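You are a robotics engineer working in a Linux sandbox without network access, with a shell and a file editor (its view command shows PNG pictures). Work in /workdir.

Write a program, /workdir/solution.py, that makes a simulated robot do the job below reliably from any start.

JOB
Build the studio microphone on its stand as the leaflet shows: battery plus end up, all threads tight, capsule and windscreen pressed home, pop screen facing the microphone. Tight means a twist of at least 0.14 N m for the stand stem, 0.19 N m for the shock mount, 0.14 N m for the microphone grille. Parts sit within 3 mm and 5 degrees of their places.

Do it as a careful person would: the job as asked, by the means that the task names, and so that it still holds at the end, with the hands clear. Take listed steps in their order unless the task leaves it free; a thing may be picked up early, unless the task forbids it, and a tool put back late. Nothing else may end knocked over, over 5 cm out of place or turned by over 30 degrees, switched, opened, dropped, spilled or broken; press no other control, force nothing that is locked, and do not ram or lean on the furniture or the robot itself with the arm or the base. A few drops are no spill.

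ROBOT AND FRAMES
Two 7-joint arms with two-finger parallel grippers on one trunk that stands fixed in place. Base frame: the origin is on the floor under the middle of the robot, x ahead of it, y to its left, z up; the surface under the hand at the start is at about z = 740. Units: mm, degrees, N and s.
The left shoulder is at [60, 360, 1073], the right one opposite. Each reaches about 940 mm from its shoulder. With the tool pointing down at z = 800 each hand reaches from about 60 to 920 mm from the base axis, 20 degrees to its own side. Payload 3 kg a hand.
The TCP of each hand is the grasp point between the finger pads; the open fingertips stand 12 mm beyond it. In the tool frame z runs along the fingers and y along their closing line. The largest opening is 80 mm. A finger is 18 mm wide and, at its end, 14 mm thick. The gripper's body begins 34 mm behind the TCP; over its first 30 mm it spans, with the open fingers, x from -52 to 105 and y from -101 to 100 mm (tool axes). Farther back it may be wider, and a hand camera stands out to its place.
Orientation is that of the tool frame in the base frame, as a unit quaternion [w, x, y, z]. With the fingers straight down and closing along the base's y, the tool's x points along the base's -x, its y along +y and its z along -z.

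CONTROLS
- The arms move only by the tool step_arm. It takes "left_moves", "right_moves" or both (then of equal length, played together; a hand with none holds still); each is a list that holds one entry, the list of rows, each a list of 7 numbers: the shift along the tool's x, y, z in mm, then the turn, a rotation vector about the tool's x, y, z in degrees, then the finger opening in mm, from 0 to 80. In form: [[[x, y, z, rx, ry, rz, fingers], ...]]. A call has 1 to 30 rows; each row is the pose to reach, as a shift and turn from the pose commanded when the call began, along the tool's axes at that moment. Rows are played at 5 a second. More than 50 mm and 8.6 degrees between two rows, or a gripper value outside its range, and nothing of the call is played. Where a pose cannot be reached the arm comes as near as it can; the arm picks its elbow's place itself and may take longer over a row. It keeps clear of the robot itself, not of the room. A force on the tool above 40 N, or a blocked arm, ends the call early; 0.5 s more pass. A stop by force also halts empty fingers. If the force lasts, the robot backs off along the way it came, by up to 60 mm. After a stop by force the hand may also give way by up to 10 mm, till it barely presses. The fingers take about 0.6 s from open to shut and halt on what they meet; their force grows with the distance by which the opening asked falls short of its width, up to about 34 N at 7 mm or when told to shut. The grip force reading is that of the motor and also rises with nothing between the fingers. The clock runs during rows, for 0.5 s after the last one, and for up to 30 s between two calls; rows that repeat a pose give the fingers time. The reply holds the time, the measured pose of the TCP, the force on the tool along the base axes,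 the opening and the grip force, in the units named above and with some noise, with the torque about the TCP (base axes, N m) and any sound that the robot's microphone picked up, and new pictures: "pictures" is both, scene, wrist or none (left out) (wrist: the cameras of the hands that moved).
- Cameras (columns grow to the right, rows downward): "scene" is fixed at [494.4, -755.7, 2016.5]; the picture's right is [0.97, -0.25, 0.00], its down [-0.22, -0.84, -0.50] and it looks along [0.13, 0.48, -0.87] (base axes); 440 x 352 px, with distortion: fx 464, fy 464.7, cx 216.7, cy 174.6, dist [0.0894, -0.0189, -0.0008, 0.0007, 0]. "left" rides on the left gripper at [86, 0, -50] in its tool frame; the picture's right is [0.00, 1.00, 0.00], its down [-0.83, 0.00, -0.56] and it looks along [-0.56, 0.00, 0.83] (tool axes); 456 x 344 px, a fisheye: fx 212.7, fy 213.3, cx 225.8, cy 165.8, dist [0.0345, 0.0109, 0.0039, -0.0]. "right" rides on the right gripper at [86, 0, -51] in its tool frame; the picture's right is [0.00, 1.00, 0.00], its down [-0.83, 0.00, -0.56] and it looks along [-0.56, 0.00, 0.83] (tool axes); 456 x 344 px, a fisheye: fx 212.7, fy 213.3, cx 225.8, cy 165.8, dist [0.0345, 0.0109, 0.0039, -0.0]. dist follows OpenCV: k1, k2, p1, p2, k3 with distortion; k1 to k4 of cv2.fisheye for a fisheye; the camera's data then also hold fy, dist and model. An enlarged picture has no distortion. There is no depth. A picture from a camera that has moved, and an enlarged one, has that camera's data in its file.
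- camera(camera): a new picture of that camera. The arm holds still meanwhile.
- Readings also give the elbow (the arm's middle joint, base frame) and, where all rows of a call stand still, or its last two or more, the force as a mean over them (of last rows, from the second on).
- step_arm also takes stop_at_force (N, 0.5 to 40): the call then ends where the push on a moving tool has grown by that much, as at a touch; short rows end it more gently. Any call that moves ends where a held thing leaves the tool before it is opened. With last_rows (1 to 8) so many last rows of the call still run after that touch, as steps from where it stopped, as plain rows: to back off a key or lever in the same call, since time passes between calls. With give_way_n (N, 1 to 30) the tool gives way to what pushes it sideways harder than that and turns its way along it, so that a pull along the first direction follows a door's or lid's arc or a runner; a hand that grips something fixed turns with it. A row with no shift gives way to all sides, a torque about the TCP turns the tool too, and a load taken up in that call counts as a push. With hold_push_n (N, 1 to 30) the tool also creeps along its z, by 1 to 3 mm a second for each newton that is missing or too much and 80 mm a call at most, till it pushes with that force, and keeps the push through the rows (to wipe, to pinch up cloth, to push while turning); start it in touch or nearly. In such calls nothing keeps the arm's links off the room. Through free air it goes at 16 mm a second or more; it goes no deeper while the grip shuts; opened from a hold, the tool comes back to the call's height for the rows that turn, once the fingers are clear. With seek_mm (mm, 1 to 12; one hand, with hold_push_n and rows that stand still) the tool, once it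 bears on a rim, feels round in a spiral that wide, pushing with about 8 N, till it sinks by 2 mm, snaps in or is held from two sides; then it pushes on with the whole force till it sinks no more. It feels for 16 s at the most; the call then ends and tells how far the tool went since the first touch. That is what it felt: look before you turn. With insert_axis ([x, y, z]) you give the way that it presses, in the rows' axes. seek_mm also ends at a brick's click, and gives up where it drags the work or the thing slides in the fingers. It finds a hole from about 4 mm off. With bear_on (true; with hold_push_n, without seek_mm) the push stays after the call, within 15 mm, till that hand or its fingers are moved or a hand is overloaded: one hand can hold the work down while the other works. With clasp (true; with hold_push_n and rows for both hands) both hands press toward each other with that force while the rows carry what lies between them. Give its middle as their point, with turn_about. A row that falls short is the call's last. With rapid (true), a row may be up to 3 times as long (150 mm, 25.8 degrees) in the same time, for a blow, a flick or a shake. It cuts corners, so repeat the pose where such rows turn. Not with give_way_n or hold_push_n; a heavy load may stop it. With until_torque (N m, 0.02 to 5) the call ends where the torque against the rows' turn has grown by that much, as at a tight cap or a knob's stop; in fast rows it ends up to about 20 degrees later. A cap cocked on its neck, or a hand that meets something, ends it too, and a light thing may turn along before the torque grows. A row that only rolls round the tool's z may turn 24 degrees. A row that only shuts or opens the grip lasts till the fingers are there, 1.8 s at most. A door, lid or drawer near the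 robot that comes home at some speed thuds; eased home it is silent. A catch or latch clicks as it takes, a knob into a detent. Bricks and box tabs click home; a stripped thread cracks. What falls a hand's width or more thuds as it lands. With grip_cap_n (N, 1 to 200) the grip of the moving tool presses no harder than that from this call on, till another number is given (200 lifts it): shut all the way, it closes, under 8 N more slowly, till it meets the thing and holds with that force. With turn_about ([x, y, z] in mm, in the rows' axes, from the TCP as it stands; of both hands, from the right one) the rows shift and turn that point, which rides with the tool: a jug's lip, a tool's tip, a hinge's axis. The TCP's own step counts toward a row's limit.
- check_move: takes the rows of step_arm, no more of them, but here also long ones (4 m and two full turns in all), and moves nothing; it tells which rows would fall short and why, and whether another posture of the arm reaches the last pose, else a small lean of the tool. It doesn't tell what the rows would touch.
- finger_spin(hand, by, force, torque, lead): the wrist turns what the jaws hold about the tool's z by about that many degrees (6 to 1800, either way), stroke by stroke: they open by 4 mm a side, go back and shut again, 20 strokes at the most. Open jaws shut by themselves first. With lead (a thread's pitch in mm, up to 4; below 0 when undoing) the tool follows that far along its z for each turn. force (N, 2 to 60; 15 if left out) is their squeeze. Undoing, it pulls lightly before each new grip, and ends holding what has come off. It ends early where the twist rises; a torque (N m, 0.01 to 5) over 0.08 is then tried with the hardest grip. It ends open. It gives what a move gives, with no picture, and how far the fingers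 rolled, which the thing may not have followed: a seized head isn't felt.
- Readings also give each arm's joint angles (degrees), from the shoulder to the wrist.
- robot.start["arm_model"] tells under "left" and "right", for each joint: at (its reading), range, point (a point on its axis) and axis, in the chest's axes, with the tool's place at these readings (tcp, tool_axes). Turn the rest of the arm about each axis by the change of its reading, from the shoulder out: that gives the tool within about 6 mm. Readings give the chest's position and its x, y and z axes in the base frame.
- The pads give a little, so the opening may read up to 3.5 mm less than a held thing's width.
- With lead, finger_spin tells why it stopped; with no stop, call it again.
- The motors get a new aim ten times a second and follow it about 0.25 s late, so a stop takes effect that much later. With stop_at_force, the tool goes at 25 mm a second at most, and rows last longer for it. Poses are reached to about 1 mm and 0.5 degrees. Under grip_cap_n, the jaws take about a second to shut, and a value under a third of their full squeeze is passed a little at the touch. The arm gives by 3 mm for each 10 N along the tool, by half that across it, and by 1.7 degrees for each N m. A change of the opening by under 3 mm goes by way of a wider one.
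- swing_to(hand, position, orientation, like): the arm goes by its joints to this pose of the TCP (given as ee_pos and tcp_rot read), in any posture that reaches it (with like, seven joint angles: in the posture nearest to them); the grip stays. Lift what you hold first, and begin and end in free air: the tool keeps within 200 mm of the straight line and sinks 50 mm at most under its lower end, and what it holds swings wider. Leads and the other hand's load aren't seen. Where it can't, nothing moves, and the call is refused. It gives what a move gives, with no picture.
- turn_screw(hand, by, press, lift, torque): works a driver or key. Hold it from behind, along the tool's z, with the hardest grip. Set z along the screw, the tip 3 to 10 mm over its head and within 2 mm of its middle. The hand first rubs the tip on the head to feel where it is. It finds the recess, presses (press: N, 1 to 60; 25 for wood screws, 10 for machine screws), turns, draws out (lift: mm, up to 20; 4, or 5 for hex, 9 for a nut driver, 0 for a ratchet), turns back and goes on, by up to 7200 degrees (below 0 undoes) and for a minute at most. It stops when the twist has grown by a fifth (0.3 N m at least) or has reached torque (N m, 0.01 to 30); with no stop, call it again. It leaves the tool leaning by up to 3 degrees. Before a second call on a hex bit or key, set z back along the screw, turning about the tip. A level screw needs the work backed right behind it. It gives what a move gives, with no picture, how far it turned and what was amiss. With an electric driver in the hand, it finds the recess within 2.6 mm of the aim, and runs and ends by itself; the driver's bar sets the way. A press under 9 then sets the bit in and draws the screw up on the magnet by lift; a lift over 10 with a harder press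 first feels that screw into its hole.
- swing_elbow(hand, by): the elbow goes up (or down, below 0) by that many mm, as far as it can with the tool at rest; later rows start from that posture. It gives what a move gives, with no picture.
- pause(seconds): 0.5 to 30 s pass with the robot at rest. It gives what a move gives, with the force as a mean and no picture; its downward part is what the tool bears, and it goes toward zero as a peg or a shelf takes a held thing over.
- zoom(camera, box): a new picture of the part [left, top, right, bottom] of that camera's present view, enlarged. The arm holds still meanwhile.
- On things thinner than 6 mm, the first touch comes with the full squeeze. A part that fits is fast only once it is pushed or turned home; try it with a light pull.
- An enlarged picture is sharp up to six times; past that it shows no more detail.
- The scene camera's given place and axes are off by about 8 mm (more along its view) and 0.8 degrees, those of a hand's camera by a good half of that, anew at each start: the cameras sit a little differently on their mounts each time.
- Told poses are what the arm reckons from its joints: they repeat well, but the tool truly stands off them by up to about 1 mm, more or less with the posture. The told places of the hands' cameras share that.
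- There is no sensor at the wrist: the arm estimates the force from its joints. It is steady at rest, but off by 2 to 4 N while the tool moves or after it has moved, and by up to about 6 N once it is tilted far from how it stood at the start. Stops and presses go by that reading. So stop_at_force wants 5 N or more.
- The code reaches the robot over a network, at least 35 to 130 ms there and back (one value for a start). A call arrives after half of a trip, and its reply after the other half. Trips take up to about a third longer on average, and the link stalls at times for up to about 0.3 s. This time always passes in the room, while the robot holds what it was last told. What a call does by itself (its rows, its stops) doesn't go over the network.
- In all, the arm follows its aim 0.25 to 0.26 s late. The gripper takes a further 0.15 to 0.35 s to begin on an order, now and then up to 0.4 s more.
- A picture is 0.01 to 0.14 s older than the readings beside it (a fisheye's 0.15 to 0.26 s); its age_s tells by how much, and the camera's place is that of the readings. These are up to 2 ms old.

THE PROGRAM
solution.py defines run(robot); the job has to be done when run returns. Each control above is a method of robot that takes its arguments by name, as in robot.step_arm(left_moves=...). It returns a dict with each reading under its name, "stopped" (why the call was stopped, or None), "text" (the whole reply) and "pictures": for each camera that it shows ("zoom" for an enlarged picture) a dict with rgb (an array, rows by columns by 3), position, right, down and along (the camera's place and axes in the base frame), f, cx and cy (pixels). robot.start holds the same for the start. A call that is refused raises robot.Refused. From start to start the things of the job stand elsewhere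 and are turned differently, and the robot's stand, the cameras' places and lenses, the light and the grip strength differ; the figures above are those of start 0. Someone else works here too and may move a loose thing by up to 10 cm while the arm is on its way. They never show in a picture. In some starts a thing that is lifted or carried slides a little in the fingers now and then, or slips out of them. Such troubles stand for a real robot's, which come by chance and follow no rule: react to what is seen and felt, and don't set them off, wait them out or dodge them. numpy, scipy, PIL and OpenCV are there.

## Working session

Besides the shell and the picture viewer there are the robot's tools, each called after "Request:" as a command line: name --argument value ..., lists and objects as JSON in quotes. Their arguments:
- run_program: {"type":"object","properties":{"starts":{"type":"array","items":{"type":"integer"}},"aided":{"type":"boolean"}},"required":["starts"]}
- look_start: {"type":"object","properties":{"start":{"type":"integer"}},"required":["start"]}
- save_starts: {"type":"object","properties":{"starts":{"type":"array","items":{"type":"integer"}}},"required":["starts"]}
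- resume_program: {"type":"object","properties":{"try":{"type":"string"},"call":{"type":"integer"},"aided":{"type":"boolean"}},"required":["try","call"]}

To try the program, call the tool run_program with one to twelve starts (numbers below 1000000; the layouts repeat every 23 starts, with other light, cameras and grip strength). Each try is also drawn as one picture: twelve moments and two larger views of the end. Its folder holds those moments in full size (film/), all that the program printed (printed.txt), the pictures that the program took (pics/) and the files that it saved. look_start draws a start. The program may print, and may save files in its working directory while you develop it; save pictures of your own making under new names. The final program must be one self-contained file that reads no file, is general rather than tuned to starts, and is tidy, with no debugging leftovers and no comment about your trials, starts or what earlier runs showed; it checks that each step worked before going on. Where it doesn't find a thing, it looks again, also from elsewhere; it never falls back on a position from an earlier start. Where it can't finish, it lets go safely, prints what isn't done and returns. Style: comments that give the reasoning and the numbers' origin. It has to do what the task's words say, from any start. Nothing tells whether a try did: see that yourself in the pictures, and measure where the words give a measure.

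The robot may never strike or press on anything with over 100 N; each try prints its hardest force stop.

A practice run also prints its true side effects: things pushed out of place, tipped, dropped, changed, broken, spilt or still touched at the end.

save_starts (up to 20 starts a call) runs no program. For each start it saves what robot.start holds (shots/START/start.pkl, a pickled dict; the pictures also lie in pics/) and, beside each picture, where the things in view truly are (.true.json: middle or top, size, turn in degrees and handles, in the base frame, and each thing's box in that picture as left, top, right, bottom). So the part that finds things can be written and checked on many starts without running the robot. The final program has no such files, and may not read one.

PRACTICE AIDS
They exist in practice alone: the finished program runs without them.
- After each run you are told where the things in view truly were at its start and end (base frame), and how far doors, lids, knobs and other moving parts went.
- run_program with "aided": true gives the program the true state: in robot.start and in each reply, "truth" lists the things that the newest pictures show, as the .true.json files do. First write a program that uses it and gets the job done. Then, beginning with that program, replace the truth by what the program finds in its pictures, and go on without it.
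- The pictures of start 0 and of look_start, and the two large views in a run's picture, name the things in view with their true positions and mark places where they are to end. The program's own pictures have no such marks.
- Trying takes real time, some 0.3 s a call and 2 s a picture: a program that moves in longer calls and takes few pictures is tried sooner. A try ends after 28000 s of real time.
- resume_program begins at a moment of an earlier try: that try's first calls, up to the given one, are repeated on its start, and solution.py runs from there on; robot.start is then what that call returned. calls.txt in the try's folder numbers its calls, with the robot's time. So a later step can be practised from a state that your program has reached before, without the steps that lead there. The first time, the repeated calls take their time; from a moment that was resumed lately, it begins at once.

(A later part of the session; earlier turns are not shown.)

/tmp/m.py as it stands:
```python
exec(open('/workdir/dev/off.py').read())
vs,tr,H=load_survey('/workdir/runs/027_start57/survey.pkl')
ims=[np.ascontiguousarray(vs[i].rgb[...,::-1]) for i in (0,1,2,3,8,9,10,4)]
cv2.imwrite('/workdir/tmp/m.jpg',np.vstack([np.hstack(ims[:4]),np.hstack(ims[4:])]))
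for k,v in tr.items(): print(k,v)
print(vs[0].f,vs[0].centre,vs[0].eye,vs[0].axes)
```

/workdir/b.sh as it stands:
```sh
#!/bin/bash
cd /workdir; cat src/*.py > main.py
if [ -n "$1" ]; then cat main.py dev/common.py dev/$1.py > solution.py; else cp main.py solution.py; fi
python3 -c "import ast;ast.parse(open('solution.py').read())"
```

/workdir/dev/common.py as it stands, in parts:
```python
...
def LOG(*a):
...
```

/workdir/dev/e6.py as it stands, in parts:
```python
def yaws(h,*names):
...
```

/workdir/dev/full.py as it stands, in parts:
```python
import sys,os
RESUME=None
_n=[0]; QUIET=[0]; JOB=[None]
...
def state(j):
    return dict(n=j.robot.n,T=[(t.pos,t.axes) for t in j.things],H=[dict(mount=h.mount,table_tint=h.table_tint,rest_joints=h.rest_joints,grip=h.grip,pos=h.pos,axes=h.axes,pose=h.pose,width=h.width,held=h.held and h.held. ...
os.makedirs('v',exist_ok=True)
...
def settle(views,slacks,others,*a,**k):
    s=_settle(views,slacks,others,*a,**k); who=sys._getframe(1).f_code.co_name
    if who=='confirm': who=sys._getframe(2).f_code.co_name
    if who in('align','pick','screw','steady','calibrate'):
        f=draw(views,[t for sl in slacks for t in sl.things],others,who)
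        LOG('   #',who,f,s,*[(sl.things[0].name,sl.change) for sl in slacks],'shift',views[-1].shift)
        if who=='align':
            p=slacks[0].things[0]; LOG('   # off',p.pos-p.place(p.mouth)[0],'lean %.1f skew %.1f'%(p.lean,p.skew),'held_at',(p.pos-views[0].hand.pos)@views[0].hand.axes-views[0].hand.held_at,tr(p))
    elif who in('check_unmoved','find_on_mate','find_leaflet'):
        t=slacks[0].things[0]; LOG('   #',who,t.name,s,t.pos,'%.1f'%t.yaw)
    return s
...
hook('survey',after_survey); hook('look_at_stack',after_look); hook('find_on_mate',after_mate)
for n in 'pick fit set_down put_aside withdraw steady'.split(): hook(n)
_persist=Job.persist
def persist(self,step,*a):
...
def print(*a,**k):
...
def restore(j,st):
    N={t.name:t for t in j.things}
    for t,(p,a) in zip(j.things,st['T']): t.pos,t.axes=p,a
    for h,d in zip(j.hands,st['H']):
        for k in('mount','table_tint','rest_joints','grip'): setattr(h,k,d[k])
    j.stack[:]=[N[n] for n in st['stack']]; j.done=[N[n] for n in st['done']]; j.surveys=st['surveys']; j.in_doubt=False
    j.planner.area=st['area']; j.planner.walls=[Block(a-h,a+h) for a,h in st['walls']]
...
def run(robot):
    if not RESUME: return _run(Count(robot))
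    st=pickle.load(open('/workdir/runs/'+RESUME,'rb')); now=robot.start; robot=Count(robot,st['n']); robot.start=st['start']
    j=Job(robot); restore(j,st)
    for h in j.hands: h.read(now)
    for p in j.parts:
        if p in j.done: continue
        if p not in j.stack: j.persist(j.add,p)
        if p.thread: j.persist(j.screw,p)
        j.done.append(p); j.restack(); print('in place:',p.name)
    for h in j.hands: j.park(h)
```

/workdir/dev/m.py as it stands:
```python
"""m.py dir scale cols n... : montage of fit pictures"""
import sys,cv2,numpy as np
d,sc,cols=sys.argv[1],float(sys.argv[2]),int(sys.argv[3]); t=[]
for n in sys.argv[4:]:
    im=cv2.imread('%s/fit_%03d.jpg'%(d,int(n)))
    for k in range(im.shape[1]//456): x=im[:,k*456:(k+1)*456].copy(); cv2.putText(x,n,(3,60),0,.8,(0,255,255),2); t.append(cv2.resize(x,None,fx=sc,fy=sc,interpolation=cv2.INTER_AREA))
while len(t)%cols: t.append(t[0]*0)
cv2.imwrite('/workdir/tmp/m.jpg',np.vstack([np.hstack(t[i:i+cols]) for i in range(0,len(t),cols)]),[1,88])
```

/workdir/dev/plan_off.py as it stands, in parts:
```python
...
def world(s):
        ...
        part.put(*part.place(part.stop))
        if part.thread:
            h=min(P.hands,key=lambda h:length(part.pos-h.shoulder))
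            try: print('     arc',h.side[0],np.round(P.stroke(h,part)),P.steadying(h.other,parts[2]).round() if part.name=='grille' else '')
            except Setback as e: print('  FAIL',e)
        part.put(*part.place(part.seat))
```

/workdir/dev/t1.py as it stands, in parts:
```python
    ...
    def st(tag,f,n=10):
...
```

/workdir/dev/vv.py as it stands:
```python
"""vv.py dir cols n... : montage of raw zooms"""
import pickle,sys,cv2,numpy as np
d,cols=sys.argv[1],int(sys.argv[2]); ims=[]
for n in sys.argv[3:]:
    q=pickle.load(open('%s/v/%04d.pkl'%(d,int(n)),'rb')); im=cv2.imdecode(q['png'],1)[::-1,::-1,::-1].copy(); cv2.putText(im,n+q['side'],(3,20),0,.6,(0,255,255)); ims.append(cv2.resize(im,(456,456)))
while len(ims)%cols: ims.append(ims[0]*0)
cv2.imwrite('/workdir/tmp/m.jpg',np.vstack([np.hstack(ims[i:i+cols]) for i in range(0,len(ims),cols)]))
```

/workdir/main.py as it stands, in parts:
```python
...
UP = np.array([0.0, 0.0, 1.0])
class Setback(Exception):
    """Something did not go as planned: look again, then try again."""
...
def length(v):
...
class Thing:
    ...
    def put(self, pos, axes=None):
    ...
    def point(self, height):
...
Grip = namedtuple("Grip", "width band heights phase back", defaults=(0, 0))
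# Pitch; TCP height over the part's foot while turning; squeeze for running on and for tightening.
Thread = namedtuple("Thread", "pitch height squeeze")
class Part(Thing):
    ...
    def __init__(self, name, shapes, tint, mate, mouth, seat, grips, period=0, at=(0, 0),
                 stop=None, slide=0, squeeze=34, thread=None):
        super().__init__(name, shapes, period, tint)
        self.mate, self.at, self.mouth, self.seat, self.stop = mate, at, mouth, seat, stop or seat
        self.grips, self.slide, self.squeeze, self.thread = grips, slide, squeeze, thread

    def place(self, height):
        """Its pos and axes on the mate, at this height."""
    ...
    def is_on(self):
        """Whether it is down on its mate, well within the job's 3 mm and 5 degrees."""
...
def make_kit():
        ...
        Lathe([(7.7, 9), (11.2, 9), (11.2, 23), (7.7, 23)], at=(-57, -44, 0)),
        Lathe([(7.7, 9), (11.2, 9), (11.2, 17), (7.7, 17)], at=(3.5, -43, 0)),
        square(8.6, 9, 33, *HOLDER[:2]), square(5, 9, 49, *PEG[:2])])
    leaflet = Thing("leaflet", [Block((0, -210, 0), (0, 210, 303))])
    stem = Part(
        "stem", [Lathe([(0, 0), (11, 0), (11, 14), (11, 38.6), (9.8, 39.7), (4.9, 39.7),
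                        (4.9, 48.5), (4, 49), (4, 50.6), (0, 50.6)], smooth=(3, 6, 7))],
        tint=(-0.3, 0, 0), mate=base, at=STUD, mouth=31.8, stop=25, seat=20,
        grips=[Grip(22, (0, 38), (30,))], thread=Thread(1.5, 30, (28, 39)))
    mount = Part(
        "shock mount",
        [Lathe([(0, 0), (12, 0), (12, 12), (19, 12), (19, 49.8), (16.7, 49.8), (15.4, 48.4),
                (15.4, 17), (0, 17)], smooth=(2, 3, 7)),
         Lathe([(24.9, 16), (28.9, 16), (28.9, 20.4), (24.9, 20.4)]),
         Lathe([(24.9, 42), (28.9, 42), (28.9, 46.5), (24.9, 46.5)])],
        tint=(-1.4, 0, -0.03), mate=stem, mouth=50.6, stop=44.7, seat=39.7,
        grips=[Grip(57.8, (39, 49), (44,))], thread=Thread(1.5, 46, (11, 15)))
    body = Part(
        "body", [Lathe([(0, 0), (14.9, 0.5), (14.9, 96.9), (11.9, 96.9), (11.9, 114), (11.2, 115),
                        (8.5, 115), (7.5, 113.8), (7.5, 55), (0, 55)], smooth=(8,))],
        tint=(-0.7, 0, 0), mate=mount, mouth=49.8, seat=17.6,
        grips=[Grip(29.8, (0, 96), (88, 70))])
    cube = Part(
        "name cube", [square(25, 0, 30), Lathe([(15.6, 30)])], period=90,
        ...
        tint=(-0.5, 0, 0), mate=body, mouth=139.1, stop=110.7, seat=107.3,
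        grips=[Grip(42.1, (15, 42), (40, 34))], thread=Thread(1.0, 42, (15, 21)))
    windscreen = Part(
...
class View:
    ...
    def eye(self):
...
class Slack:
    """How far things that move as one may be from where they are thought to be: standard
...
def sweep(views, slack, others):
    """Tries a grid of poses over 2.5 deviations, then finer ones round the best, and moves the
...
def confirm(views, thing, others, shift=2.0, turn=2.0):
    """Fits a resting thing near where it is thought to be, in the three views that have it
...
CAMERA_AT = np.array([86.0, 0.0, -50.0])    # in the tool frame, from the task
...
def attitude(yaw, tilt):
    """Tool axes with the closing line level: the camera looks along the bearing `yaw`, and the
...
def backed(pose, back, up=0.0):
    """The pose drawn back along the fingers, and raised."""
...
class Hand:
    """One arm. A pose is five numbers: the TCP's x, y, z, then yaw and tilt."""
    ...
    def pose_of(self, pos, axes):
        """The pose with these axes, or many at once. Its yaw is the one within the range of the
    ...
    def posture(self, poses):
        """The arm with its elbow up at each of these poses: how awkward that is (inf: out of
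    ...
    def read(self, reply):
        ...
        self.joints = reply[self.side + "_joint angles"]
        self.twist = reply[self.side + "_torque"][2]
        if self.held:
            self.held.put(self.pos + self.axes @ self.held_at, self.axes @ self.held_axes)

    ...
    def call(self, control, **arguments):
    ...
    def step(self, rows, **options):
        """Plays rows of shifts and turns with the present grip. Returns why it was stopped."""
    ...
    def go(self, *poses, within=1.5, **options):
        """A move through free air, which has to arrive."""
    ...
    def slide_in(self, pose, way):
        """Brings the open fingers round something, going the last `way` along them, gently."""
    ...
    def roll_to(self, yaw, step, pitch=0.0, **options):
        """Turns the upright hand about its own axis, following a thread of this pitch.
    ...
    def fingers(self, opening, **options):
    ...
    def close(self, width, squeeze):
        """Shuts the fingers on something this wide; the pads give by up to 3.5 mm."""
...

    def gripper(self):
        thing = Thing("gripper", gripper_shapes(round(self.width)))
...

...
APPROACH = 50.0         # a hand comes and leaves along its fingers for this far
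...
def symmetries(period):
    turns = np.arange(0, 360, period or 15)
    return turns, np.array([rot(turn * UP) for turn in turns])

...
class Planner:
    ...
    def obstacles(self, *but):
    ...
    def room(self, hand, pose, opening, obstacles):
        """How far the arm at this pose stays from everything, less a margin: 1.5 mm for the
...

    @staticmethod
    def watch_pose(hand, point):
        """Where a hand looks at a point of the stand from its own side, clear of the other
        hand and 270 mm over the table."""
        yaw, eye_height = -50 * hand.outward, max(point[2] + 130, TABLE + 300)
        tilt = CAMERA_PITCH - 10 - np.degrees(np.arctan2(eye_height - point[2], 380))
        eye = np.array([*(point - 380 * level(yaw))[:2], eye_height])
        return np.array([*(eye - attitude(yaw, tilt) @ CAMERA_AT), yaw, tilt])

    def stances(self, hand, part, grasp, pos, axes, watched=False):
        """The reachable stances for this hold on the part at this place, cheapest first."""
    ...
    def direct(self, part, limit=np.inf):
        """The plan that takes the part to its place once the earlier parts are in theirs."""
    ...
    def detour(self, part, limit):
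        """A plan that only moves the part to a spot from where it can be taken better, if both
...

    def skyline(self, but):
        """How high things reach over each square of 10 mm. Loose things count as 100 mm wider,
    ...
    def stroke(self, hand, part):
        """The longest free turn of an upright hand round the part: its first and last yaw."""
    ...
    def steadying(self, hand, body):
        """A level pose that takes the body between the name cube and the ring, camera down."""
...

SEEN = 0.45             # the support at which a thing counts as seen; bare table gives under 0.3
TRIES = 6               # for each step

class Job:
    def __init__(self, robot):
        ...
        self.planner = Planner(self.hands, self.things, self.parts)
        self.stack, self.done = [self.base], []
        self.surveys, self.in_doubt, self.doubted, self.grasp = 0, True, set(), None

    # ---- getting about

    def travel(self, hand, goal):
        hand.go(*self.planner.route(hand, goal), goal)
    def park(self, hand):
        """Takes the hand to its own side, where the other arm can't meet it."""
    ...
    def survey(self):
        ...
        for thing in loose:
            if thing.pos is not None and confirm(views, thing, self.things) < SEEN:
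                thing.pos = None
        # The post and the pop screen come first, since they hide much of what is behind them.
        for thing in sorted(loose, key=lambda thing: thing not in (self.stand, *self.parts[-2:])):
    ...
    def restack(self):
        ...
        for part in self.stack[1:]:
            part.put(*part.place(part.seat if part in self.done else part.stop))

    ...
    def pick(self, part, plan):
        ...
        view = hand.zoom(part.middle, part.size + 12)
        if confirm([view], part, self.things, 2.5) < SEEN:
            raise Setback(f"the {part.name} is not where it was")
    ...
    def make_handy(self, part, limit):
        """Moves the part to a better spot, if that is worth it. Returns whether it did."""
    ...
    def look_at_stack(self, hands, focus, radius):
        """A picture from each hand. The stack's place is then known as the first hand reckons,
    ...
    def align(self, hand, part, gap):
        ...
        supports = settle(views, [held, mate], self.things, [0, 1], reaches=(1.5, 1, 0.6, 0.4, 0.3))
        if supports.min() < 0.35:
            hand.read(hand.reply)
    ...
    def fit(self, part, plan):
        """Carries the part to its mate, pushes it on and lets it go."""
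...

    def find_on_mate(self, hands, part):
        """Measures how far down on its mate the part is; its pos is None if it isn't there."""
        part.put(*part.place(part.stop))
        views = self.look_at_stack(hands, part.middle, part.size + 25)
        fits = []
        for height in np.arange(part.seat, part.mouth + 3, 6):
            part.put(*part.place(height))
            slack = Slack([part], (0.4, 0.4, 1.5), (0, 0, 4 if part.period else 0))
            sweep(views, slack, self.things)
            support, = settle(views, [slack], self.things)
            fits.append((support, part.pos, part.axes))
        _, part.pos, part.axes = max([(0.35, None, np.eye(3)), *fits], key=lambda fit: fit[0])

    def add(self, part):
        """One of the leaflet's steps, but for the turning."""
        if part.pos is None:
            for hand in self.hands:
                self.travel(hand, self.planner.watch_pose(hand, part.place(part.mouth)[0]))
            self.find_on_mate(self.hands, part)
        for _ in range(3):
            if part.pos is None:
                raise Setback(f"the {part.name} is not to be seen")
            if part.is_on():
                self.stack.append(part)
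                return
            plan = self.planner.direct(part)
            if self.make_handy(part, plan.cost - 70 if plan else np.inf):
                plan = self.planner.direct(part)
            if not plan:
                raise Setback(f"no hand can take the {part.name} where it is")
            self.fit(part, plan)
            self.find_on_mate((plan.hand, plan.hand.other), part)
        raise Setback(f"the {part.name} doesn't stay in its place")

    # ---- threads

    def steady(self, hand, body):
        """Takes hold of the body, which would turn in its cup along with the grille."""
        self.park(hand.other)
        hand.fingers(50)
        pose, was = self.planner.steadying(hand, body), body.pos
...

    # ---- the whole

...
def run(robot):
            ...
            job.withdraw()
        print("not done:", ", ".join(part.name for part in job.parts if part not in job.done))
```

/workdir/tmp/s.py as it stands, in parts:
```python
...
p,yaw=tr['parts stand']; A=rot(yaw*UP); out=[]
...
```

```bash
cd /workdir && cat > tmp/x.py <<'E'
import sys; sys.argv=sys.argv[:1]
exec(open('/workdir/dev/plan_off.py').read().split("if __name__")[0])
P,base,stand,parts=world(9); b=parts[4]; R=P.hands[1]
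print(stand.pos,stand.yaw,parts[9].pos,parts[10].pos,b.pos,P.things[2].pos,P.things[2].yaw,P.area)
obs=P.obstacles(b); res=[]
for tilt in list(range(-64,-8,4))+list(range(10,64,4)):
    row=[]
    for yaw in (range(110,230,3) if tilt<0 else range(-70,80,3)):
        for h in (49,53):
            pose=np.array([*(b.pos+h*UP),yaw,tilt]); pose=R.pose_of(pose[:3],attitude(yaw,tilt))
            c=R.posture(pose[None])[0][0]
            if c==np.inf: continue
            r=min(P.room(R,backed(pose,bk,up),22,obs) for bk,up in ((0,0),(25,0),(50,0),(0,30),(0,60)))
            res.append((r,yaw,tilt,h,c))
res.sort(reverse=True)
for r in res[:25]: print(np.round(r,1))
E
python3 tmp/x.py
```

```text
[ 796.6  -167.83  740.  ] -98.0 [ 833. -179.  749.] [ 795. -232.  771.] [ 902. -280.  740.] [924.08 120.08 740.  ] 2.937810035267006 (array([ 562.03, -386.58]), array([908.97, 403.31]))
[  7.5 173.  -16.   53.   32.5]
[  7.3 173.  -16.   49.   33.1]
[ 4.7 -7.  18.  53.  13.5]
[  4.4 170.  -16.   53.   32.8]
[  4.2 176.  -16.   53.   32.4]
[  3.9 170.  -16.   49.   33.4]
[ 3.5  5.  14.  53.  19.4]
[ 3.5 -7.  18.  49.  14.1]
[ 3.4  2.  14.  53.  19.8]
[  3.2 158.  -16.   53.   35.2]
[  3.1 176.  -16.   49.   33. ]
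[  3.1 170.  -20.   53.   26. ]
[  2.6 182.  -16.   53.   32.6]
[  2.6 161.  -16.   53.   34.4]
[  2.6 182.  -16.   49.   33.2]
[  2.1 167.  -16.   53.   33.2]
[  1.8 164.  -16.   53.   33.7]
[  1.5 161.  -16.   49.   35. ]
[  1.3 170.  -20.   49.   26. ]
[  1.3 167.  -16.   49.   33.8]
[  1.2 179.  -16.   53.   32.4]
[ 1.1  2.  18.  53.  11.2]
[  0.7 173.  -20.   53.   26.4]
[  0.7 164.  -16.   49.   34.3]
[  0.5 179.  -16.   49.   33. ]
```

```bash
cd /workdir && python3 dev/m.py runs/029_start2 1 3 3 7 8 && cp tmp/m.jpg tmp/m1.jpg && python3 dev/vv.py runs/029_start2 3 54 78 160 && python3 -c "
import cv2,numpy as np
cv2.imwrite('tmp/m.jpg',np.vstack([cv2.imread('tmp/m1.jpg'),cv2.imread('tmp/m.jpg')]))"
```

```text
(no output)
```

View /workdir/tmp/m.jpg

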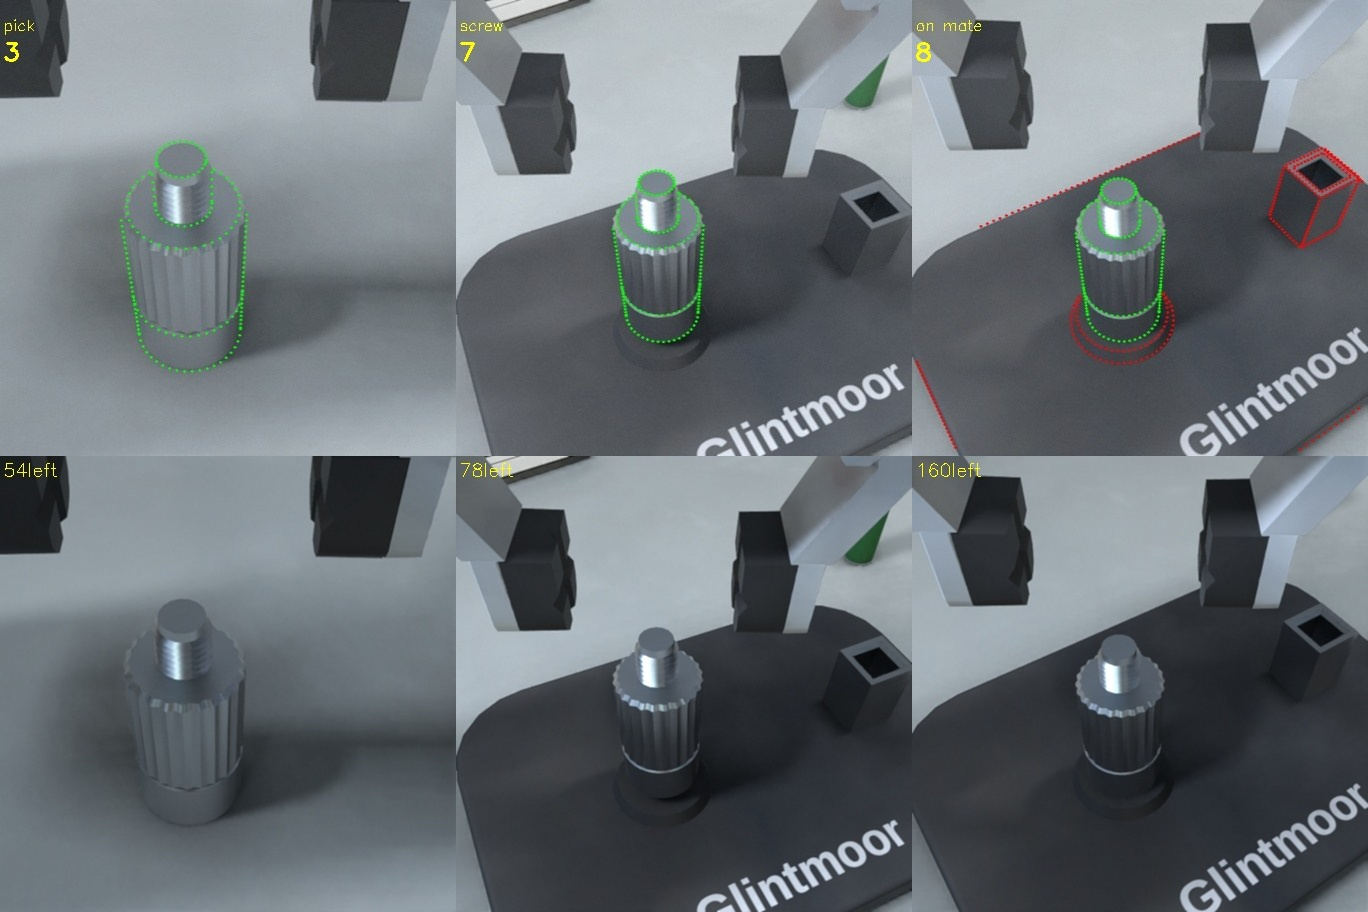

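```bash
cd /workdir && cp -r src old/src_v3 && python3 - <<'E'
import re
def sub(f,a,b,n=1):
    s=open(f).read(); assert s.count(a)>=1,(f,a); assert n==0 or s.count(a)==n,(f,a,s.count(a)); open(f,'w').write(s.replace(a,b))
A,B,C,D,J=['src/%s.py'%x for x in 'a_core b_vision c_hand d_plan e_job'.split()]
sub(A,"# Pitch; TCP height over the part's foot while turning; squeeze for running on and for tightening.","# Pitch; TCP height over the part's foot while turning; a squeeze that slips at some 0.3 N m.")
sub(A,"Thread(1.5, 30, (28, 39))","Thread(1.5, 30, 28)")
sub(A,"Thread(1.5, 46, (11, 15))","Thread(1.5, 46, 12)")
sub(A,"Thread(1.0, 42, (15, 21))","Thread(1.0, 42, 16)")
sub(A,"slide=0, squeeze=34,","slide=0, squeeze=40,")
sub(D,"np.arange(0, 360, period or 15)","np.arange(0, 360, period or 5)")
sub(C,'''        self.twist = reply[self.side + "_torque"][2]
''','')
sub(C,'''    def gripper(self):''','''    def twist(self):
        """The torque about the upright, as a mean at rest: single readings scatter by 0.06 N m."""
        return self.call("pause", seconds=0.6)[self.side + "_torque"][2]

    def gripper(self):''')
sub(D,'''    def stances(self''','''    @staticmethod
    def peering_pose(hand, point):
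        """Where a hand has its camera straight over a point of the stand."""
        ways = np.array([attitude(yaw, 0) for yaw in range(0, 360, 15)])
        poses = hand.pose_of(point + 140 * UP - ways @ CAMERA_AT, ways)
        return poses[hand.posture(poses)[0].argmin()]

    def stances(self''')
sub(D,'''    def skyline(self''','''    def in_the_way(self, part):
        """The loose part nearby without which this one could be taken, or None."""
        later = [other for other in self.parts[self.parts.index(part) + 1:]
                 if other.pos is not None and length(other.pos - part.pos) < 200]
        for other in sorted(later, key=lambda other: length(other.pos - part.pos)):
            was, other.pos = other.pos, None
            free = self.direct(part) or self.detour(part, np.inf)
            other.pos = was
            if free and self.detour(other, np.inf):
                return other
        return None

    def skyline(self''')
s=open(J).read()
a=s.index("    def find_on_mate"); b=s.index("    # ---- the whole")
s=s[:a]+'''    def find_on_mate(self, hands, part):
        """Measures how far down on its mate the part is; its pos is None if it isn't there."""
        part.put(*part.place(part.stop))
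        views = self.look_at_stack(hands, part.middle, part.size + 25)
        fits = [(THERE, None, np.eye(3))]
        # A top that is level with the mouth can't be told from the mouth's own rim.
        for height in np.arange(max(part.seat, part.mouth + 7 - part.height), part.mouth + 3, 5):
            part.put(*part.place(height))
            slack = Slack([part], (0.4, 0.4, 1.2), (0, 0, 4 if part.period else 0))
            sweep(views, slack, self.things)
            support, = settle(views, [slack], self.things)
            fits.append((support, part.pos, part.axes))
        support, part.pos, part.axes = max(fits, key=lambda fit: fit[0])
        if part.seat + part.height < part.mouth and support < 0.6:
            self.find_in_bore(part)

    def find_in_bore(self, battery):
        """The battery ends 9 mm down its bore: its nub shows only from straight above."""
        battery.put(*battery.place(battery.seat))
        top = battery.point(battery.height)
        hand = self.nearest_hand(top)
        self.park(hand.other)
        self.travel(hand, self.planner.peering_pose(hand, top))
        views = self.look_at_stack([hand], top, 35)
        if settle(views, [Slack([battery], (0.4, 0.4, 0))], self.things)[0] < THERE:
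            battery.pos = None

    def add(self, part):
        """One of the leaflet's steps."""
        if part is self.under_way or part.pos is None:
            # An earlier try may have left it on the stand, or dropped it there.
            elsewhere = part.pos, part.axes
            for hand in self.hands:
                self.travel(hand, self.planner.watch_pose(hand, part.place(part.mouth)[0]))
            self.find_on_mate(self.hands, part)
            if part.pos is None:
                part.pos, part.axes = elsewhere
        for _ in range(3):
            if part.pos is None:
                raise Setback(f"the {part.name} is not to be seen")
            if part.is_on():
                return self.screw(part) if part.thread else None
            plan = self.plan_for(part)
            self.under_way = part
            self.fit(part, plan)
            self.find_on_mate((plan.hand, plan.hand.other), part)
        raise Setback(f"the {part.name} doesn't stay in its place")

    def plan_for(self, part):
        """The plan that puts the part in its place. Where it stands awkwardly, it is first
        moved to a better spot, or else what is in the way is."""
        plan = self.planner.direct(part)
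        if self.make_handy(part, plan.cost - 70 if plan else np.inf):
            plan = self.planner.direct(part)
        if not plan and (other := self.planner.in_the_way(part)) and self.make_handy(other, np.inf):
            return self.plan_for(part)
        if not plan:
            raise Setback(f"no hand can take the {part.name} where it is")
        return plan

    # ---- threads

    def steady(self, hand, body):
        """Takes hold of the body, which would turn in its cup along with the grille."""
        self.park(hand.other)
        hand.fingers(50)
        pose, was = self.planner.steadying(hand, body), body.pos
        self.travel(hand, backed(pose, 80))
        views = self.look_at_stack([hand], body.point(60), 60)
        if settle(views, [Slack(self.stack, (1, 1, 0.3))], self.things)[0] < THERE:
            raise Setback("the stand is not where it was")
        hand.slide_in(pose + [*(body.pos - was), 0, 0], 60)
        hand.close(body.grips[0].width, body.squeeze)

    def screw(self, part):
        """Turns the part down its thread and tightens it."""
        hand, spins = self.nearest_hand(part.pos), part.mate.name == "body"
        if spins:
            self.steady(hand.other, part.mate)
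        else:
            self.park(hand.other)
        first, last = self.planner.stroke(hand, part)
        hand.fingers(part.grips[0].width + 12)
        self.travel(hand, np.array([*part.point(part.thread.height + 40), (first + last) / 2, 0]))
        self.find_on_mate([hand], part)
        if part.pos is None or not part.is_on():
            raise Setback(f"the {part.name} is not on its thread")
        hand.slide_in(np.array([*part.point(part.thread.height), (first + last) / 2, 0]), 30)
        self.run_down(hand, part, first, last)
        hand.go(backed(hand.pose, APPROACH), step=15, within=10)
        self.find_on_mate([hand], part)
        if part.pos is None or abs(part.level - part.seat) > 2:
            raise Setback(f"the {part.name} is stiff, but not down on its seat")
        if spins:
            self.park(hand)
            hand.other.fingers(50)
            hand.other.go(backed(hand.other.pose, 80), step=15)

    def run_down(self, hand, part, first, last):
        """Turns in strokes between two yaws. A rise of the twist ends a stroke, but that may be
        the reading's noise, and the stop takes the hand back a little: `tighten` settles it."""
        width, (pitch, _, squeeze) = part.grips[0].width, part.thread
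        to_go = 360 * (part.level - part.seat) / pitch
        # Three turns over allow for finding the thread's start, and for slipping pads.
        while to_go > -3 * 360:
            hand.roll_to(first, 24)
            hand.close(width, squeeze)
            stiff = hand.roll_to(last, 12, pitch, until_torque=0.2)
            to_go -= max(first - hand.pose[3], 60)
            hand.fingers(width + 12)
            if stiff or to_go < -180:
                hand.roll_to(max((first + last) / 2, min(first, last + 60)), 24)
                tight = self.tighten(hand, part)
                hand.fingers(width + 12)
                if tight:
                    return
        raise Setback(f"the {part.name} doesn't tighten")

    @staticmethod
    def tighten(hand, part):
        """Turns on by degrees to nearly twice the 0.19 N m that the job asks at most, or till
        the pads slip well above that. The seat is stiff, and at 0.7 N m the loose base would
        turn along. Returns whether it got there."""
        idle, twists = hand.twist(), [0.0]
        hand.close(part.grips[0].width, part.squeeze)
        while len(twists) < (12 if max(twists) < 0.15 else 36):
            hand.step([(0, 0, 0, 0, 0, 2 if twists[-1] < 0.15 else 1)])
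            twists.append(hand.twist() - idle)
            if twists[-1] > 0.36 or min(twists[-10:]) > 0.28:
                return True
        return False

'''+s[b:]
open(J,'w').write(s)
sub(J,'''SEEN = 0.45             # the support at which a thing counts as seen; bare table gives under 0.3
''','''# The support at which a thing counts as found, or as being where it is expected. Bare table
# gives under 0.3, and a shiny part in the hand's shadow not much over 0.45.
SEEN, THERE = 0.45, 0.35
''')
sub(J,'''self.stack, self.done = [self.base], []
        self.surveys, self.in_doubt, self.doubted, self.grasp = 0, True, set(), None
''','''self.stack = [self.base]        # what is put together
        self.under_way = self.grasp = None      # the part last taken to the stand; the last hold
        self.surveys, self.in_doubt, self.doubted = 0, True, set()
''')
sub(J,'''    def travel(self''','''    def nearest_hand(self, point):
        return min(self.hands, key=lambda hand: length(point - hand.shoulder))

    def travel(self''')
sub(J,'''            if thing.pos is not None and confirm(views, thing, self.things) < SEEN:
                thing.pos = None
''','''            if thing is self.under_way or (thing.pos is not None
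                                           and confirm(views, thing, self.things) < SEEN):
                thing.pos = None
''')
sub(J,"part.put(*part.place(part.seat if part in self.done else part.stop))","part.put(*part.place(part.seat))")
sub(J,"if confirm([view], part, self.things, 2.5) < SEEN:","if confirm([view], part, self.things, 2.5) < THERE:")
sub(J,"supports.min() < 0.35","supports.min() < THERE")
sub(J,'''            if part.thread:
                self.persist(self.screw, part)
            self.done.append(part)
''','''            self.stack.append(part)
''')
sub(J,"part not in job.done","part not in job.stack")
F='dev/full.py'
sub(F,"done=[t.name for t in j.done],","")
sub(F," j.done=[N[n] for n in st['done']];","")
sub(F,"        if p in j.done: continue\n        if p not in j.stack: j.persist(j.add,p)\n        if p.thread: j.persist(j.screw,p)\n        j.done.append(p);","        if p in j.stack: continue\n        j.persist(j.add,p)\n        j.stack.append(p);")
sub(F,"'align','pick','screw','steady','calibrate'","'align','pick','find_in_bore','steady','calibrate'")
sub(F,"withdraw steady'","withdraw steady screw'")
sub(F,"_persist=Job.persist","""_tw=Hand.twist
_tighten=Job.tighten
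def tighten(hand,part):
    T=[]
    def tw(s): T.append(_tw(s)); return T[-1]
    Hand.twist=tw; r=_tighten(hand,part); Hand.twist=_tw; LOG('   # tighten',part.name,r,'idle',T[0],np.array(T[1:])-T[0]); return r
Job.tighten=staticmethod(tighten)
_persist=Job.persist""")
sub(F,"RESUME=None","RESUME='029_start2/v/ck_add_battery.pkl'")
E
./b.sh full; (time python3 dev/plan_off.py 9) 2>&1 | cut -c1-170
```

```text
== layout 9 [740.  25. 740.] []
  awkward [] 15s
  stem        l   6 pick y-44 t0  place y-40 t0  tcp [ 0 30] op 14 lift 0 D702 0s
     arc l [  71. -121.] 
  shock mount l   8 pick y-27 t0  place y-40 t0  tcp [ 0 44] op 14 lift 0 D609 0s
     arc l [  71. -121.] 
  body        r  10 pick y4 t0  place y40 t0  tcp [ 0 88] op 14 lift 0 D597 1s
  name cube   l  48 pick y79 t0  place y0 t0  tcp [ 0 30] op 14 lift 24 D773 1s
  battery     r  57 pick y-9 t18  place y40 t18  tcp [ 0 49] op 13 lift 26 D846 3s
  ring        l  22 pick y-59 t0  place y-40 t0  tcp [ 0 14] op 14 lift 0 D723 1s
  capsule     r  28 pick y-53 t0  place y40 t0  tcp [-5 24] op 13 lift 0 D578 2s
  grille      l  23 pick y56 t0  place y-40 t0  tcp [ 0 40] op 13 lift 0 D571 4s
     arc l [  71. -121.] [739.  47. 897.  80.  90.]
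  windscreen  l  13 pick y-3 t0  place y-40 t0  tcp [ 0 38] op 14 lift 0 D652 1s
  post        r  65 pick y-8 t18  place y90 t18  tcp [  0 120] op 14 lift 0 D794 1s
  pop screen  r  30 pick y-8 t0  place y0 t0  tcp [  0 101] op 14 lift 0 D746 0s

real	0m30.273s
user	0m29.884s
sys	0m0.082s
```

```bash
cd /workdir && python3 - <<'E'
F='dev/full.py'; s=open(F).read()
s=s.replace("    for h in j.hands: h.read(now)\n","    for h in j.hands: h.read(now)\n    if PRE: PRE(j)\n").replace("_n=[0];","PRE=None\n_n=[0];")
open(F,'w').write(s)
E
cat > dev/pre1.py <<'E'
def PRE(j):
    b=j.parts[4]; was=b.pos,b.axes; j.find_in_bore(b); b.put(*was)
E
./b.sh full; cat dev/pre1.py >> solution.py
```

```text
(no output)
```

Request:
resume_program --try "029_start2" --call 342 --aided true

```text
start 2: the program ran to its end; ended at 1160 s after 379 calls; force stops 0; side effects: none; picture: runs/032_start2/film.png
truly, at the start (base frame, mm): microphone body middle [627.0, -19.0, 797.0], turned -18.0 degrees; name cube middle [851.0, 287.0, 755.0], turned -27.0 degrees; green battery middle [833.0, -99.0, 765.0], turned -99.0 degrees; orange channel ring middle [773.0, 397.0, 744.0], turned 44.0 degrees; square post middle [772.0, -239.0, 819.0], turned -58.0 degrees; pop screen middle [777.0, -304.0, 824.0], turned -58.0 degrees; stand stem middle [779.0, 182.0, 765.0], turned 60.0 degrees; shock mount middle [670.0, 212.0, 765.0], turned -148.0 degrees; microphone capsule middle [605.0, -71.0, 756.0], turned -103.0 degrees; microphone grille middle [667.0, 349.0, 765.0], turned -48.0 degrees; red windscreen middle [577.0, 400.0, 767.0], turned -71.0 degrees; microphone parts stand middle [737.0, -253.0, 764.0], turned -58.0 degrees; clear tube middle [780.0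, -475.0, 815.0], turned -90.0 degrees; microphone stand base middle [740.0, 25.0, 760.0], turned -90.0 degrees; brass collar middle [680.0, -515.0, 749.0], turned -90.0 degrees
truly, at the end (base frame, mm): microphone body middle [739.0, 51.0, 875.0], turned -2.0 degrees; name cube middle [739.0, 51.0, 865.0], turned 0.0 degrees; green battery middle [739.0, 51.0, 898.0], turned -78.0 degrees; orange channel ring middle [738.0, 51.0, 920.0], turned -60.0 degrees; square post middle [740.0, -24.0, 826.0], turned 1.0 degrees; pop screen middle [740.0, -25.0, 931.0], turned -89.0 degrees; stand stem middle [739.0, 50.0, 786.0], turned 46.0 degrees; shock mount middle [739.0, 50.0, 825.0], turned -164.0 degrees; microphone capsule middle [739.0, 51.0, 941.0], turned -102.0 degrees; microphone grille middle [739.0, 51.0, 950.0], turned -93.0 degrees; red windscreen middle [739.0, 51.0, 965.0], turned -161.0 degrees; brass collar middle [680.0, -515.0, 749.0], turned -90.0 degrees; top bush middle [680.0, -615.0, 748.0], turned -90.0 degrees
in place: battery
in place: ring
in place: capsule
in place: grille
in place: windscreen
in place: post
in place: pop screen
```

```bash
cd /workdir; grep -E '^(>>|!!|   #)' runs/032_start2/log.txt | grep -v 'look_at_stack\|# find_on_mate\|>> pick\|>> find_on' | cut -c1-250; grep -i 'stopped\|heard\|short' runs/032_start2/log.txt | cut -c1-250
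```

```text
   # find_in_bore fit_001 [0.04] ('battery', array([ 0.01,  0.01,  0.  , -0.  ,  0.  ,  0.  ])) shift [-0. -0. -0.]
>> CK add battery 347
>> fit battery right cost 30 pick [ 831.28 -100.54  789.     20.     10.  ] place [738.47  49.49 948.    39.86  10.  ] lift 26 tcp [ 0.  0. 49.] op 28 cpu 6
   # check_unmoved base [0.71] [739.93  22.49 739.77] -89.3
   # check_unmoved battery [0.89] [ 833.33 -102.    740.  ] -0.0
   # pick fit_002 [0.7] ('battery', array([ 0.34, -1.61, -0.38, -0.  , -0.  ,  0.  ])) shift [-0.  0.  0.]
   # align fit_003 [0.49 0.91] ('battery', array([ 0.48, -0.79,  0.32,  0.06,  0.06, -0.  ])) ('body', array([-0.18, -0.3 , -0.03, -0.  , -0.  , -0.  ])) shift [-0.66 -1.    0.66]
   # off [ 0.05  0.77 19.96] lean 0.1 skew 0.0 held_at [-0.47 -0.73 -0.24] true [740.0, 52.0] z952.0 yaw -80.0 tilt 1
   # align fit_004 [0.79 0.92] ('battery', array([ 0.8 , -0.34, -0.49,  0.42, -0.09, -0.  ])) ('body', array([ 0.03, -0.04,  0.07, -0.  , -0.  ,  0.  ])) shift [-0.73 -1.4   0.55]
   # off [1.18 0.97 3.2 ] lean 0.5 skew 0.0 held_at [-0.77  0.01  0.64] true [740.0, 51.0] z936.0 yaw -80.0 tilt 1
   # find_in_bore fit_005 [0.41] ('battery', array([-0.06,  0.13,  0.  , -0.  , -0.  ,  0.  ])) shift [ 0. -0. -0.]
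   # on mate fit_006 ('level 55.70 (seat 55.7 stop 55.7)', array([ 0.74, -0.67,  0.  ]), 'skew 0.0') true [738.0, 51.0] z873.0 yaw -79.0 tilt 0 base [738.41  24.49 740.4 ] true [739.0, 25.0] z740.0 yaw -89.0 tilt 0
!! in place: battery
>> CK add ring 376
>> fit ring left cost 25 pick [773.35 397.79 753.36  65.    -0.  ] place [738.47  49.49 928.2  -40.14   0.  ] lift 0 tcp [ 0.   0.  13.5] op 48 cpu 14
   # pick fit_007 [0.84] ('ring', array([-0.48, -2.09, -0.76, -0.  ,  0.  , -0.  ])) shift [0. 0. 0.]
   # align fit_008 [0.81 0.91] ('ring', array([-0.32,  0.6 ,  0.13, -0.07, -0.03,  0.  ])) ('body', array([ 0.4 , -0.21, -0.48,  0.  ,  0.  ,  0.  ])) shift [-2.1   0.49  0.29]
   # off [-0.29  0.41 21.41] lean 0.3 skew 0.0 held_at [ 0.31  0.58 -0.13] true [738.0, 51.0] z954.0 yaw -61.0 tilt 1
   # align fit_009 [0.82 0.91] ('ring', array([ 0.11, -0.03, -0.17, -0.05, -0.05, -0.  ])) ('body', array([-0.21,  0.1 , -0.22, -0.  , -0.  ,  0.  ])) shift [-1.26  1.21 -0.46]
   # off [ 0.66 -0.2   3.76] lean 0.4 skew 0.0 held_at [-0.13 -0.04  0.17] true [739.0, 50.0] z936.0 yaw -61.0 tilt 1
   # find_in_bore fit_010 [0.71] ('ring', array([-0.6 ,  0.03,  0.  , -0.  , -0.  ,  0.  ])) shift [ 0. -0. -0.]
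   # on mate fit_011 ('level 97.40 (seat 97.4 stop 97.4)', array([-0.2 ,  0.03,  0.  ]), 'skew 0.0') true [739.0, 51.0] z915.0 yaw -61.0 tilt 0 base [738.41  24.49 739.2 ] true [739.0, 25.0] z740.0 yaw -89.0 tilt 0
!! in place: ring
>> CK add capsule 402
>> fit capsule left cost 11 pick [605.42 -73.18 763.95 -40.     0.  ] place [738.47  49.49 948.4  -40.14   0.  ] lift 0 tcp [ 0.  0. 24.] op 37 cpu 19
   # check_unmoved base [0.94] [737.8   24.29 740.  ] -89.3
   # check_unmoved parts stand [0.93] [ 735.52 -253.62  739.33] -58.4
   # check_unmoved capsule [0.8] [604.33 -71.37 739.91] -0.0
   # pick fit_012 [0.89] ('capsule', array([-0.75,  2.11, -0.45, -0.  , -0.  , -0.  ])) shift [ 0. -0.  0.]
   # align fit_013 [0.71 0.94] ('capsule', array([-0.1 ,  0.22, -0.68, -0.11, -0.05, -0.  ])) ('body', array([ 0.27, -0.1 , -0.27,  0.  ,  0.  ,  0.  ])) shift [-2.46  0.26  0.63]
   # off [ 0.19  0.33 20.29] lean 0.3 skew 0.0 held_at [0.08 0.18 0.68] true [739.0, 51.0] z953.0 yaw -103.0 tilt 1
   # align fit_014 [0.84 0.94] ('capsule', array([ 0.53,  0.3 , -0.04,  0.  ,  0.08, -0.  ])) ('body', array([-0.15,  0.22, -0.04,  0.  , -0.  ,  0.  ])) shift [-1.94  0.31  0.41]
   # off [0.28 0.73 3.1 ] lean 0.3 skew 0.0 held_at [-0.49  0.3   0.04] true [739.0, 51.0] z936.0 yaw -103.0 tilt 0
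   # on mate fit_015 ('level 107.03 (seat 107.1 stop 107.1)', array([-0.03, -0.52,  0.  ]), 'skew 0.0') true [739.0, 50.0] z925.0 yaw -103.0 tilt 0 base [738.81  24.49 739.6 ] true [739.0, 25.0] z740.0 yaw -89.0 tilt 0
!! in place: capsule
>> CK add grille 427
>> fit grille left cost 15 pick [667.17 350.08 779.97   0.     0.  ] place [738.87  49.49 968.   -40.14   0.  ] lift 0 tcp [ 0.  0. 40.] op 56 cpu 25
   # pick fit_016 [0.94] ('grille', array([-0.77, -1.39, -0.7 , -0.  , -0.  ,  0.  ])) shift [0. 0. 0.]
   # align fit_017 [0.81 0.98] ('grille', array([ 0.18,  0.81, -1.  , -0.01, -0.2 , -0.  ])) ('body', array([ 0.08, -0.17, -0.69,  0.  , -0.  ,  0.  ])) shift [-1.11  1.89 -0.06]
   # off [-0.51  0.67 20.45] lean 0.3 skew 0.0 held_at [-0.32  0.8   1.  ] true [738.0, 51.0] z977.0 yaw -94.0 tilt 0
   # align fit_018 [0.84 0.97] ('grille', array([-0.24, -0.41,  0.  ,  0.02, -0.02, -0.  ])) ('body', array([ 0.04, -0.26, -0.23,  0.  , -0.  ,  0.  ])) shift [-1.5   1.41 -0.37]
   # off [ 0.32 -0.22  4.19] lean 0.3 skew 0.0 held_at [ 0.23 -0.39 -0.01] true [739.0, 50.0] z961.0 yaw -94.0 tilt 0
   # on mate fit_019 ('level 110.41 (seat 107.3 stop 110.7)', array([0.02, 0.09, 0.  ]), 'skew 0.0') true [739.0, 50.0] z928.0 yaw -94.0 tilt 0 base [738.41  24.89 740.  ] true [739.0, 25.0] z740.0 yaw -89.0 tilt 0
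>> screw grille cpu 30
>> steady right body cpu 30
   # steady fit_020 [0.77] ('base', array([0.03, 0.09, 0.03, 0.  , 0.  , 0.  ])) shift [-0. -0. -0.]
   # on mate fit_021 ('level 109.30 (seat 107.3 stop 110.7)', array([0.89, 0.22, 0.  ]), 'skew 0.0') true [740.0, 50.0] z928.0 yaw -94.0 tilt 0 base [737.24  24.99 740.43] true [739.0, 25.0] z740.0 yaw -89.0 tilt 0
   # tighten grille False idle 0.17 [-0.02  0.17  0.06  0.1   0.11  0.05  0.08  0.17  0.13  0.02  0.08  0.17  0.2   0.18  0.19  0.14  0.23  0.28  0.13  0.18  0.22  0.15  0.15  0.13  0.02  0.1   0.03  0.02  0.1   0.07  0.13  0.11  0.12
   # tighten grille False idle 0.32 [ 0.1   0.04  0.06 -0.06 -0.06 -0.19 -0.11 -0.09 -0.11 -0.16 -0.08]
   # tighten grille False idle 0.33 [-0.1  -0.06 -0.06 -0.12 -0.18 -0.15 -0.12 -0.01 -0.02 -0.06  0.  ]
   # tighten grille True idle 0.15 [0.24 0.46]
   # on mate fit_022 ('level 106.87 (seat 107.3 stop 110.7)', array([-0.06,  0.56,  0.  ]), 'skew 0.0') true [739.0, 51.0] z925.0 yaw -93.0 tilt 0 base [738.44  24.99 740.43] true [739.0, 25.0] z740.0 yaw -89.0 tilt 0
!! in place: grille
>> CK add windscreen 637
>> fit windscreen left cost 19 pick [577.55 399.83 777.87  60.     0.  ] place [738.5   49.99 976.3  -40.14   0.  ] lift 0 tcp [ 0.  0. 38.] op 71 cpu 39
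   # pick fit_023 [0.9] ('windscreen', array([-0.57,  0.03,  0.04,  0.  , -0.  ,  0.  ])) shift [ 0. -0. -0.]
   # align fit_024 [0.78 0.91] ('windscreen', array([-0.62,  0.45,  0.41,  0.3 , -0.18,  0.  ])) ('grille', array([ 0.54, -0.53, -0.44,  0.  ,  0.  ,  0.  ])) shift [-0.19  2.62  0.13]
   # off [-0.16  0.67 19.96] lean 0.4 skew 0.0 held_at [ 0.5   0.65 -0.41] true [738.0, 51.0] z994.0 yaw -161.0 tilt 1
   # align fit_025 [0.85 0.84] ('windscreen', array([-0.14,  0.11,  0.23,  0.08, -0.07, -0.  ])) ('grille', array([ 0.5 ,  0.06, -0.09, -0.  ,  0.  ,  0.  ])) shift [-0.28  1.9   0.44]
   # off [-0.13  0.01  3.8 ] lean 0.6 skew 0.0 held_at [ 0.1   0.16 -0.23] true [739.0, 50.0] z977.0 yaw -161.0 tilt 1
   # on mate fit_026 ('level 14.16 (seat 13.7 stop 13.7)', array([-0.47,  0.68,  0.  ]), 'skew 0.0') true [739.0, 51.0] z938.0 yaw -161.0 tilt 0 base [738.44  24.59 740.  ] true [739.0, 25.0] z740.0 yaw -89.0 tilt 0
!! in place: windscreen
>> CK add post 664
>> fit post right cost 65 pick [ 772.3  -240.77  868.43   31.28   18.  ] place [738.31 -25.41 876.    89.86  18.  ] lift 0 tcp [  0.   0. 120.] op 24 cpu 45
   # pick fit_027 [0.9] ('post', array([-0.54, -0.44, -0.02, -0.  , -0.  ,  0.48])) shift [0. 0. 0.]
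   # check_unmoved base [0.95] [740.29  23.56 740.02] -89.4
   # align fit_028 [0.82 0.83] ('post', array([ 0.33, -0.03,  0.77,  0.04,  0.15, -0.  ])) ('base', array([ 0.28,  0.32, -0.45, -0.  , -0.  ,  0.73])) shift [-0.25 -0.87  0.55]
   # off [-2.01  0.65 21.74] lean 0.3 skew -0.7 held_at [-0.25  0.06 -0.73] true [738.0, -24.0] z801.0 yaw 0.0 tilt 0
   # align fit_029 [0.85 0.82] ('post', array([-0.1 , -0.05,  0.02, -0.01,  0.07, -0.  ])) ('base', array([-0.13, -0.27,  0.32, -0.  , -0.  ,  0.04])) shift [ 0.1  -0.62  0.83]
   # off [-0.86  0.62 -1.09] lean 0.2 skew -0.1 held_at [ 1.34 -0.08  4.83] true [739.0, -24.0] z783.0 yaw 1.0 tilt 0
   # on mate fit_030 ('level 15.37 (seat 16.0 stop 16.0)', array([ 0.16,  0.15, -0.  ]), 'skew 0.4') true [740.0, -24.0] z756.0 yaw 1.0 tilt 0 base [739.79  24.64 739.88] true [739.0, 25.0] z740.0 yaw -89.0 tilt 0
!! in place: post
>> CK add pop screen 690
>> fit pop screen right cost 35 pick [ 776.86 -306.14  871.57   31.59    0.  ] place [740.33 -25.36 979.     0.62   0.  ] lift 0 tcp [  0.   0. 101.] op 22 cpu 51
   # pick fit_031 [0.82] ('pop screen', array([ 0.65, -0.03,  0.15, -0.  , -0.  ,  0.09])) shift [-0.  0. -0.]
   # check_unmoved parts stand [0.78] [ 736.91 -255.58  739.33] -58.2
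   # align fit_032 [0.73 0.89] ('pop screen', array([-0.24, -1.27,  0.4 ,  1.04, -0.39,  0.  ])) ('post', array([ 0.14, -0.05, -0.17, -0.  , -0.  ,  0.04])) shift [-0.43 -1.34  0.78]
   # off [ 1.19  2.59 20.22] lean 1.4 skew -0.3 held_at [-0.44  0.57 -0.42] true [741.0, -23.0] z915.0 yaw -89.0 tilt 2
   # align fit_033 [0.76 0.92] ('pop screen', array([ 0.39, -0.13,  0.  ,  0.2 , -0.05,  0.  ])) ('post', array([-0.23,  0.21, -0.08, -0.  , -0.  , -0.05])) shift [-0.57 -1.63  0.7 ]
   # off [ 0.29 -0.01  4.4 ] lean 1.1 skew -0.2 held_at [-0.48  0.22 -0.01] true [740.0, -26.0] z899.0 yaw -89.0 tilt 1
   # on mate fit_034 ('level 121.90 (seat 122.0 stop 122.0)', array([ 0.07, -0.13,  0.  ]), 'skew 0.1') true [740.0, -25.0] z878.0 yaw -89.0 tilt 0 base [739.39  23.04 740.  ] true [739.0, 25.0] z740.0 yaw -89.0 tilt 0
!! in place: pop screen
421 step_ l 717.0 [738.4, 49.2, 948.1] F [-1.2, 1.8, 9.6] T 0.37 w 22.2 [41, 46, -24, 72, 19, 66, -24] heard: snap
467 step_ l 802.6 [739.3, 50.1, 968.3] F [-0.9, 0.3, 1.6] T 0.29 w 41.1 [26, 42, -2, 71, 2, 66, 57] stopped in row 4 (left hand): the torque grew by the amount asked; the commanded pose is now the measured one
561 step_ l 920.5 [739.2, 49.7, 966.0] F [1.1, -1.1, -0.1] T 0.22 w 41.1 [18, 42, 10, 72, -7, 66, -13] stopped in row 10 (left hand): the torque grew by the amount asked; the commanded pose is now the measured one
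591 step_ l 951.2 [738.8, 49.6, 966.6] F [-0.7, 0.6, 0.4] T 0.24 w 41.1 [29, 42, -6, 72, 4, 66, 78] stopped in row 3 (left hand): the torque grew by the amount asked; the commanded pose is now the measured one
621 step_ l 983.8 [738.5, 49.6, 966.4] F [0.9, 0.4, 0.6] T -0.07 w 41.1 [24, 42, 1, 72, -1, 66, 36] stopped in row 6 (left hand): the torque grew by the amount asked; the commanded pose is now the measured one
658 step_ l 1052.5 [739.4, 48.7, 976.0] F [0.1, -0.4, 9.0] T 0.44 w 56.1 [13, 43, 18, 70, -13, 68, -10] heard: snap
```

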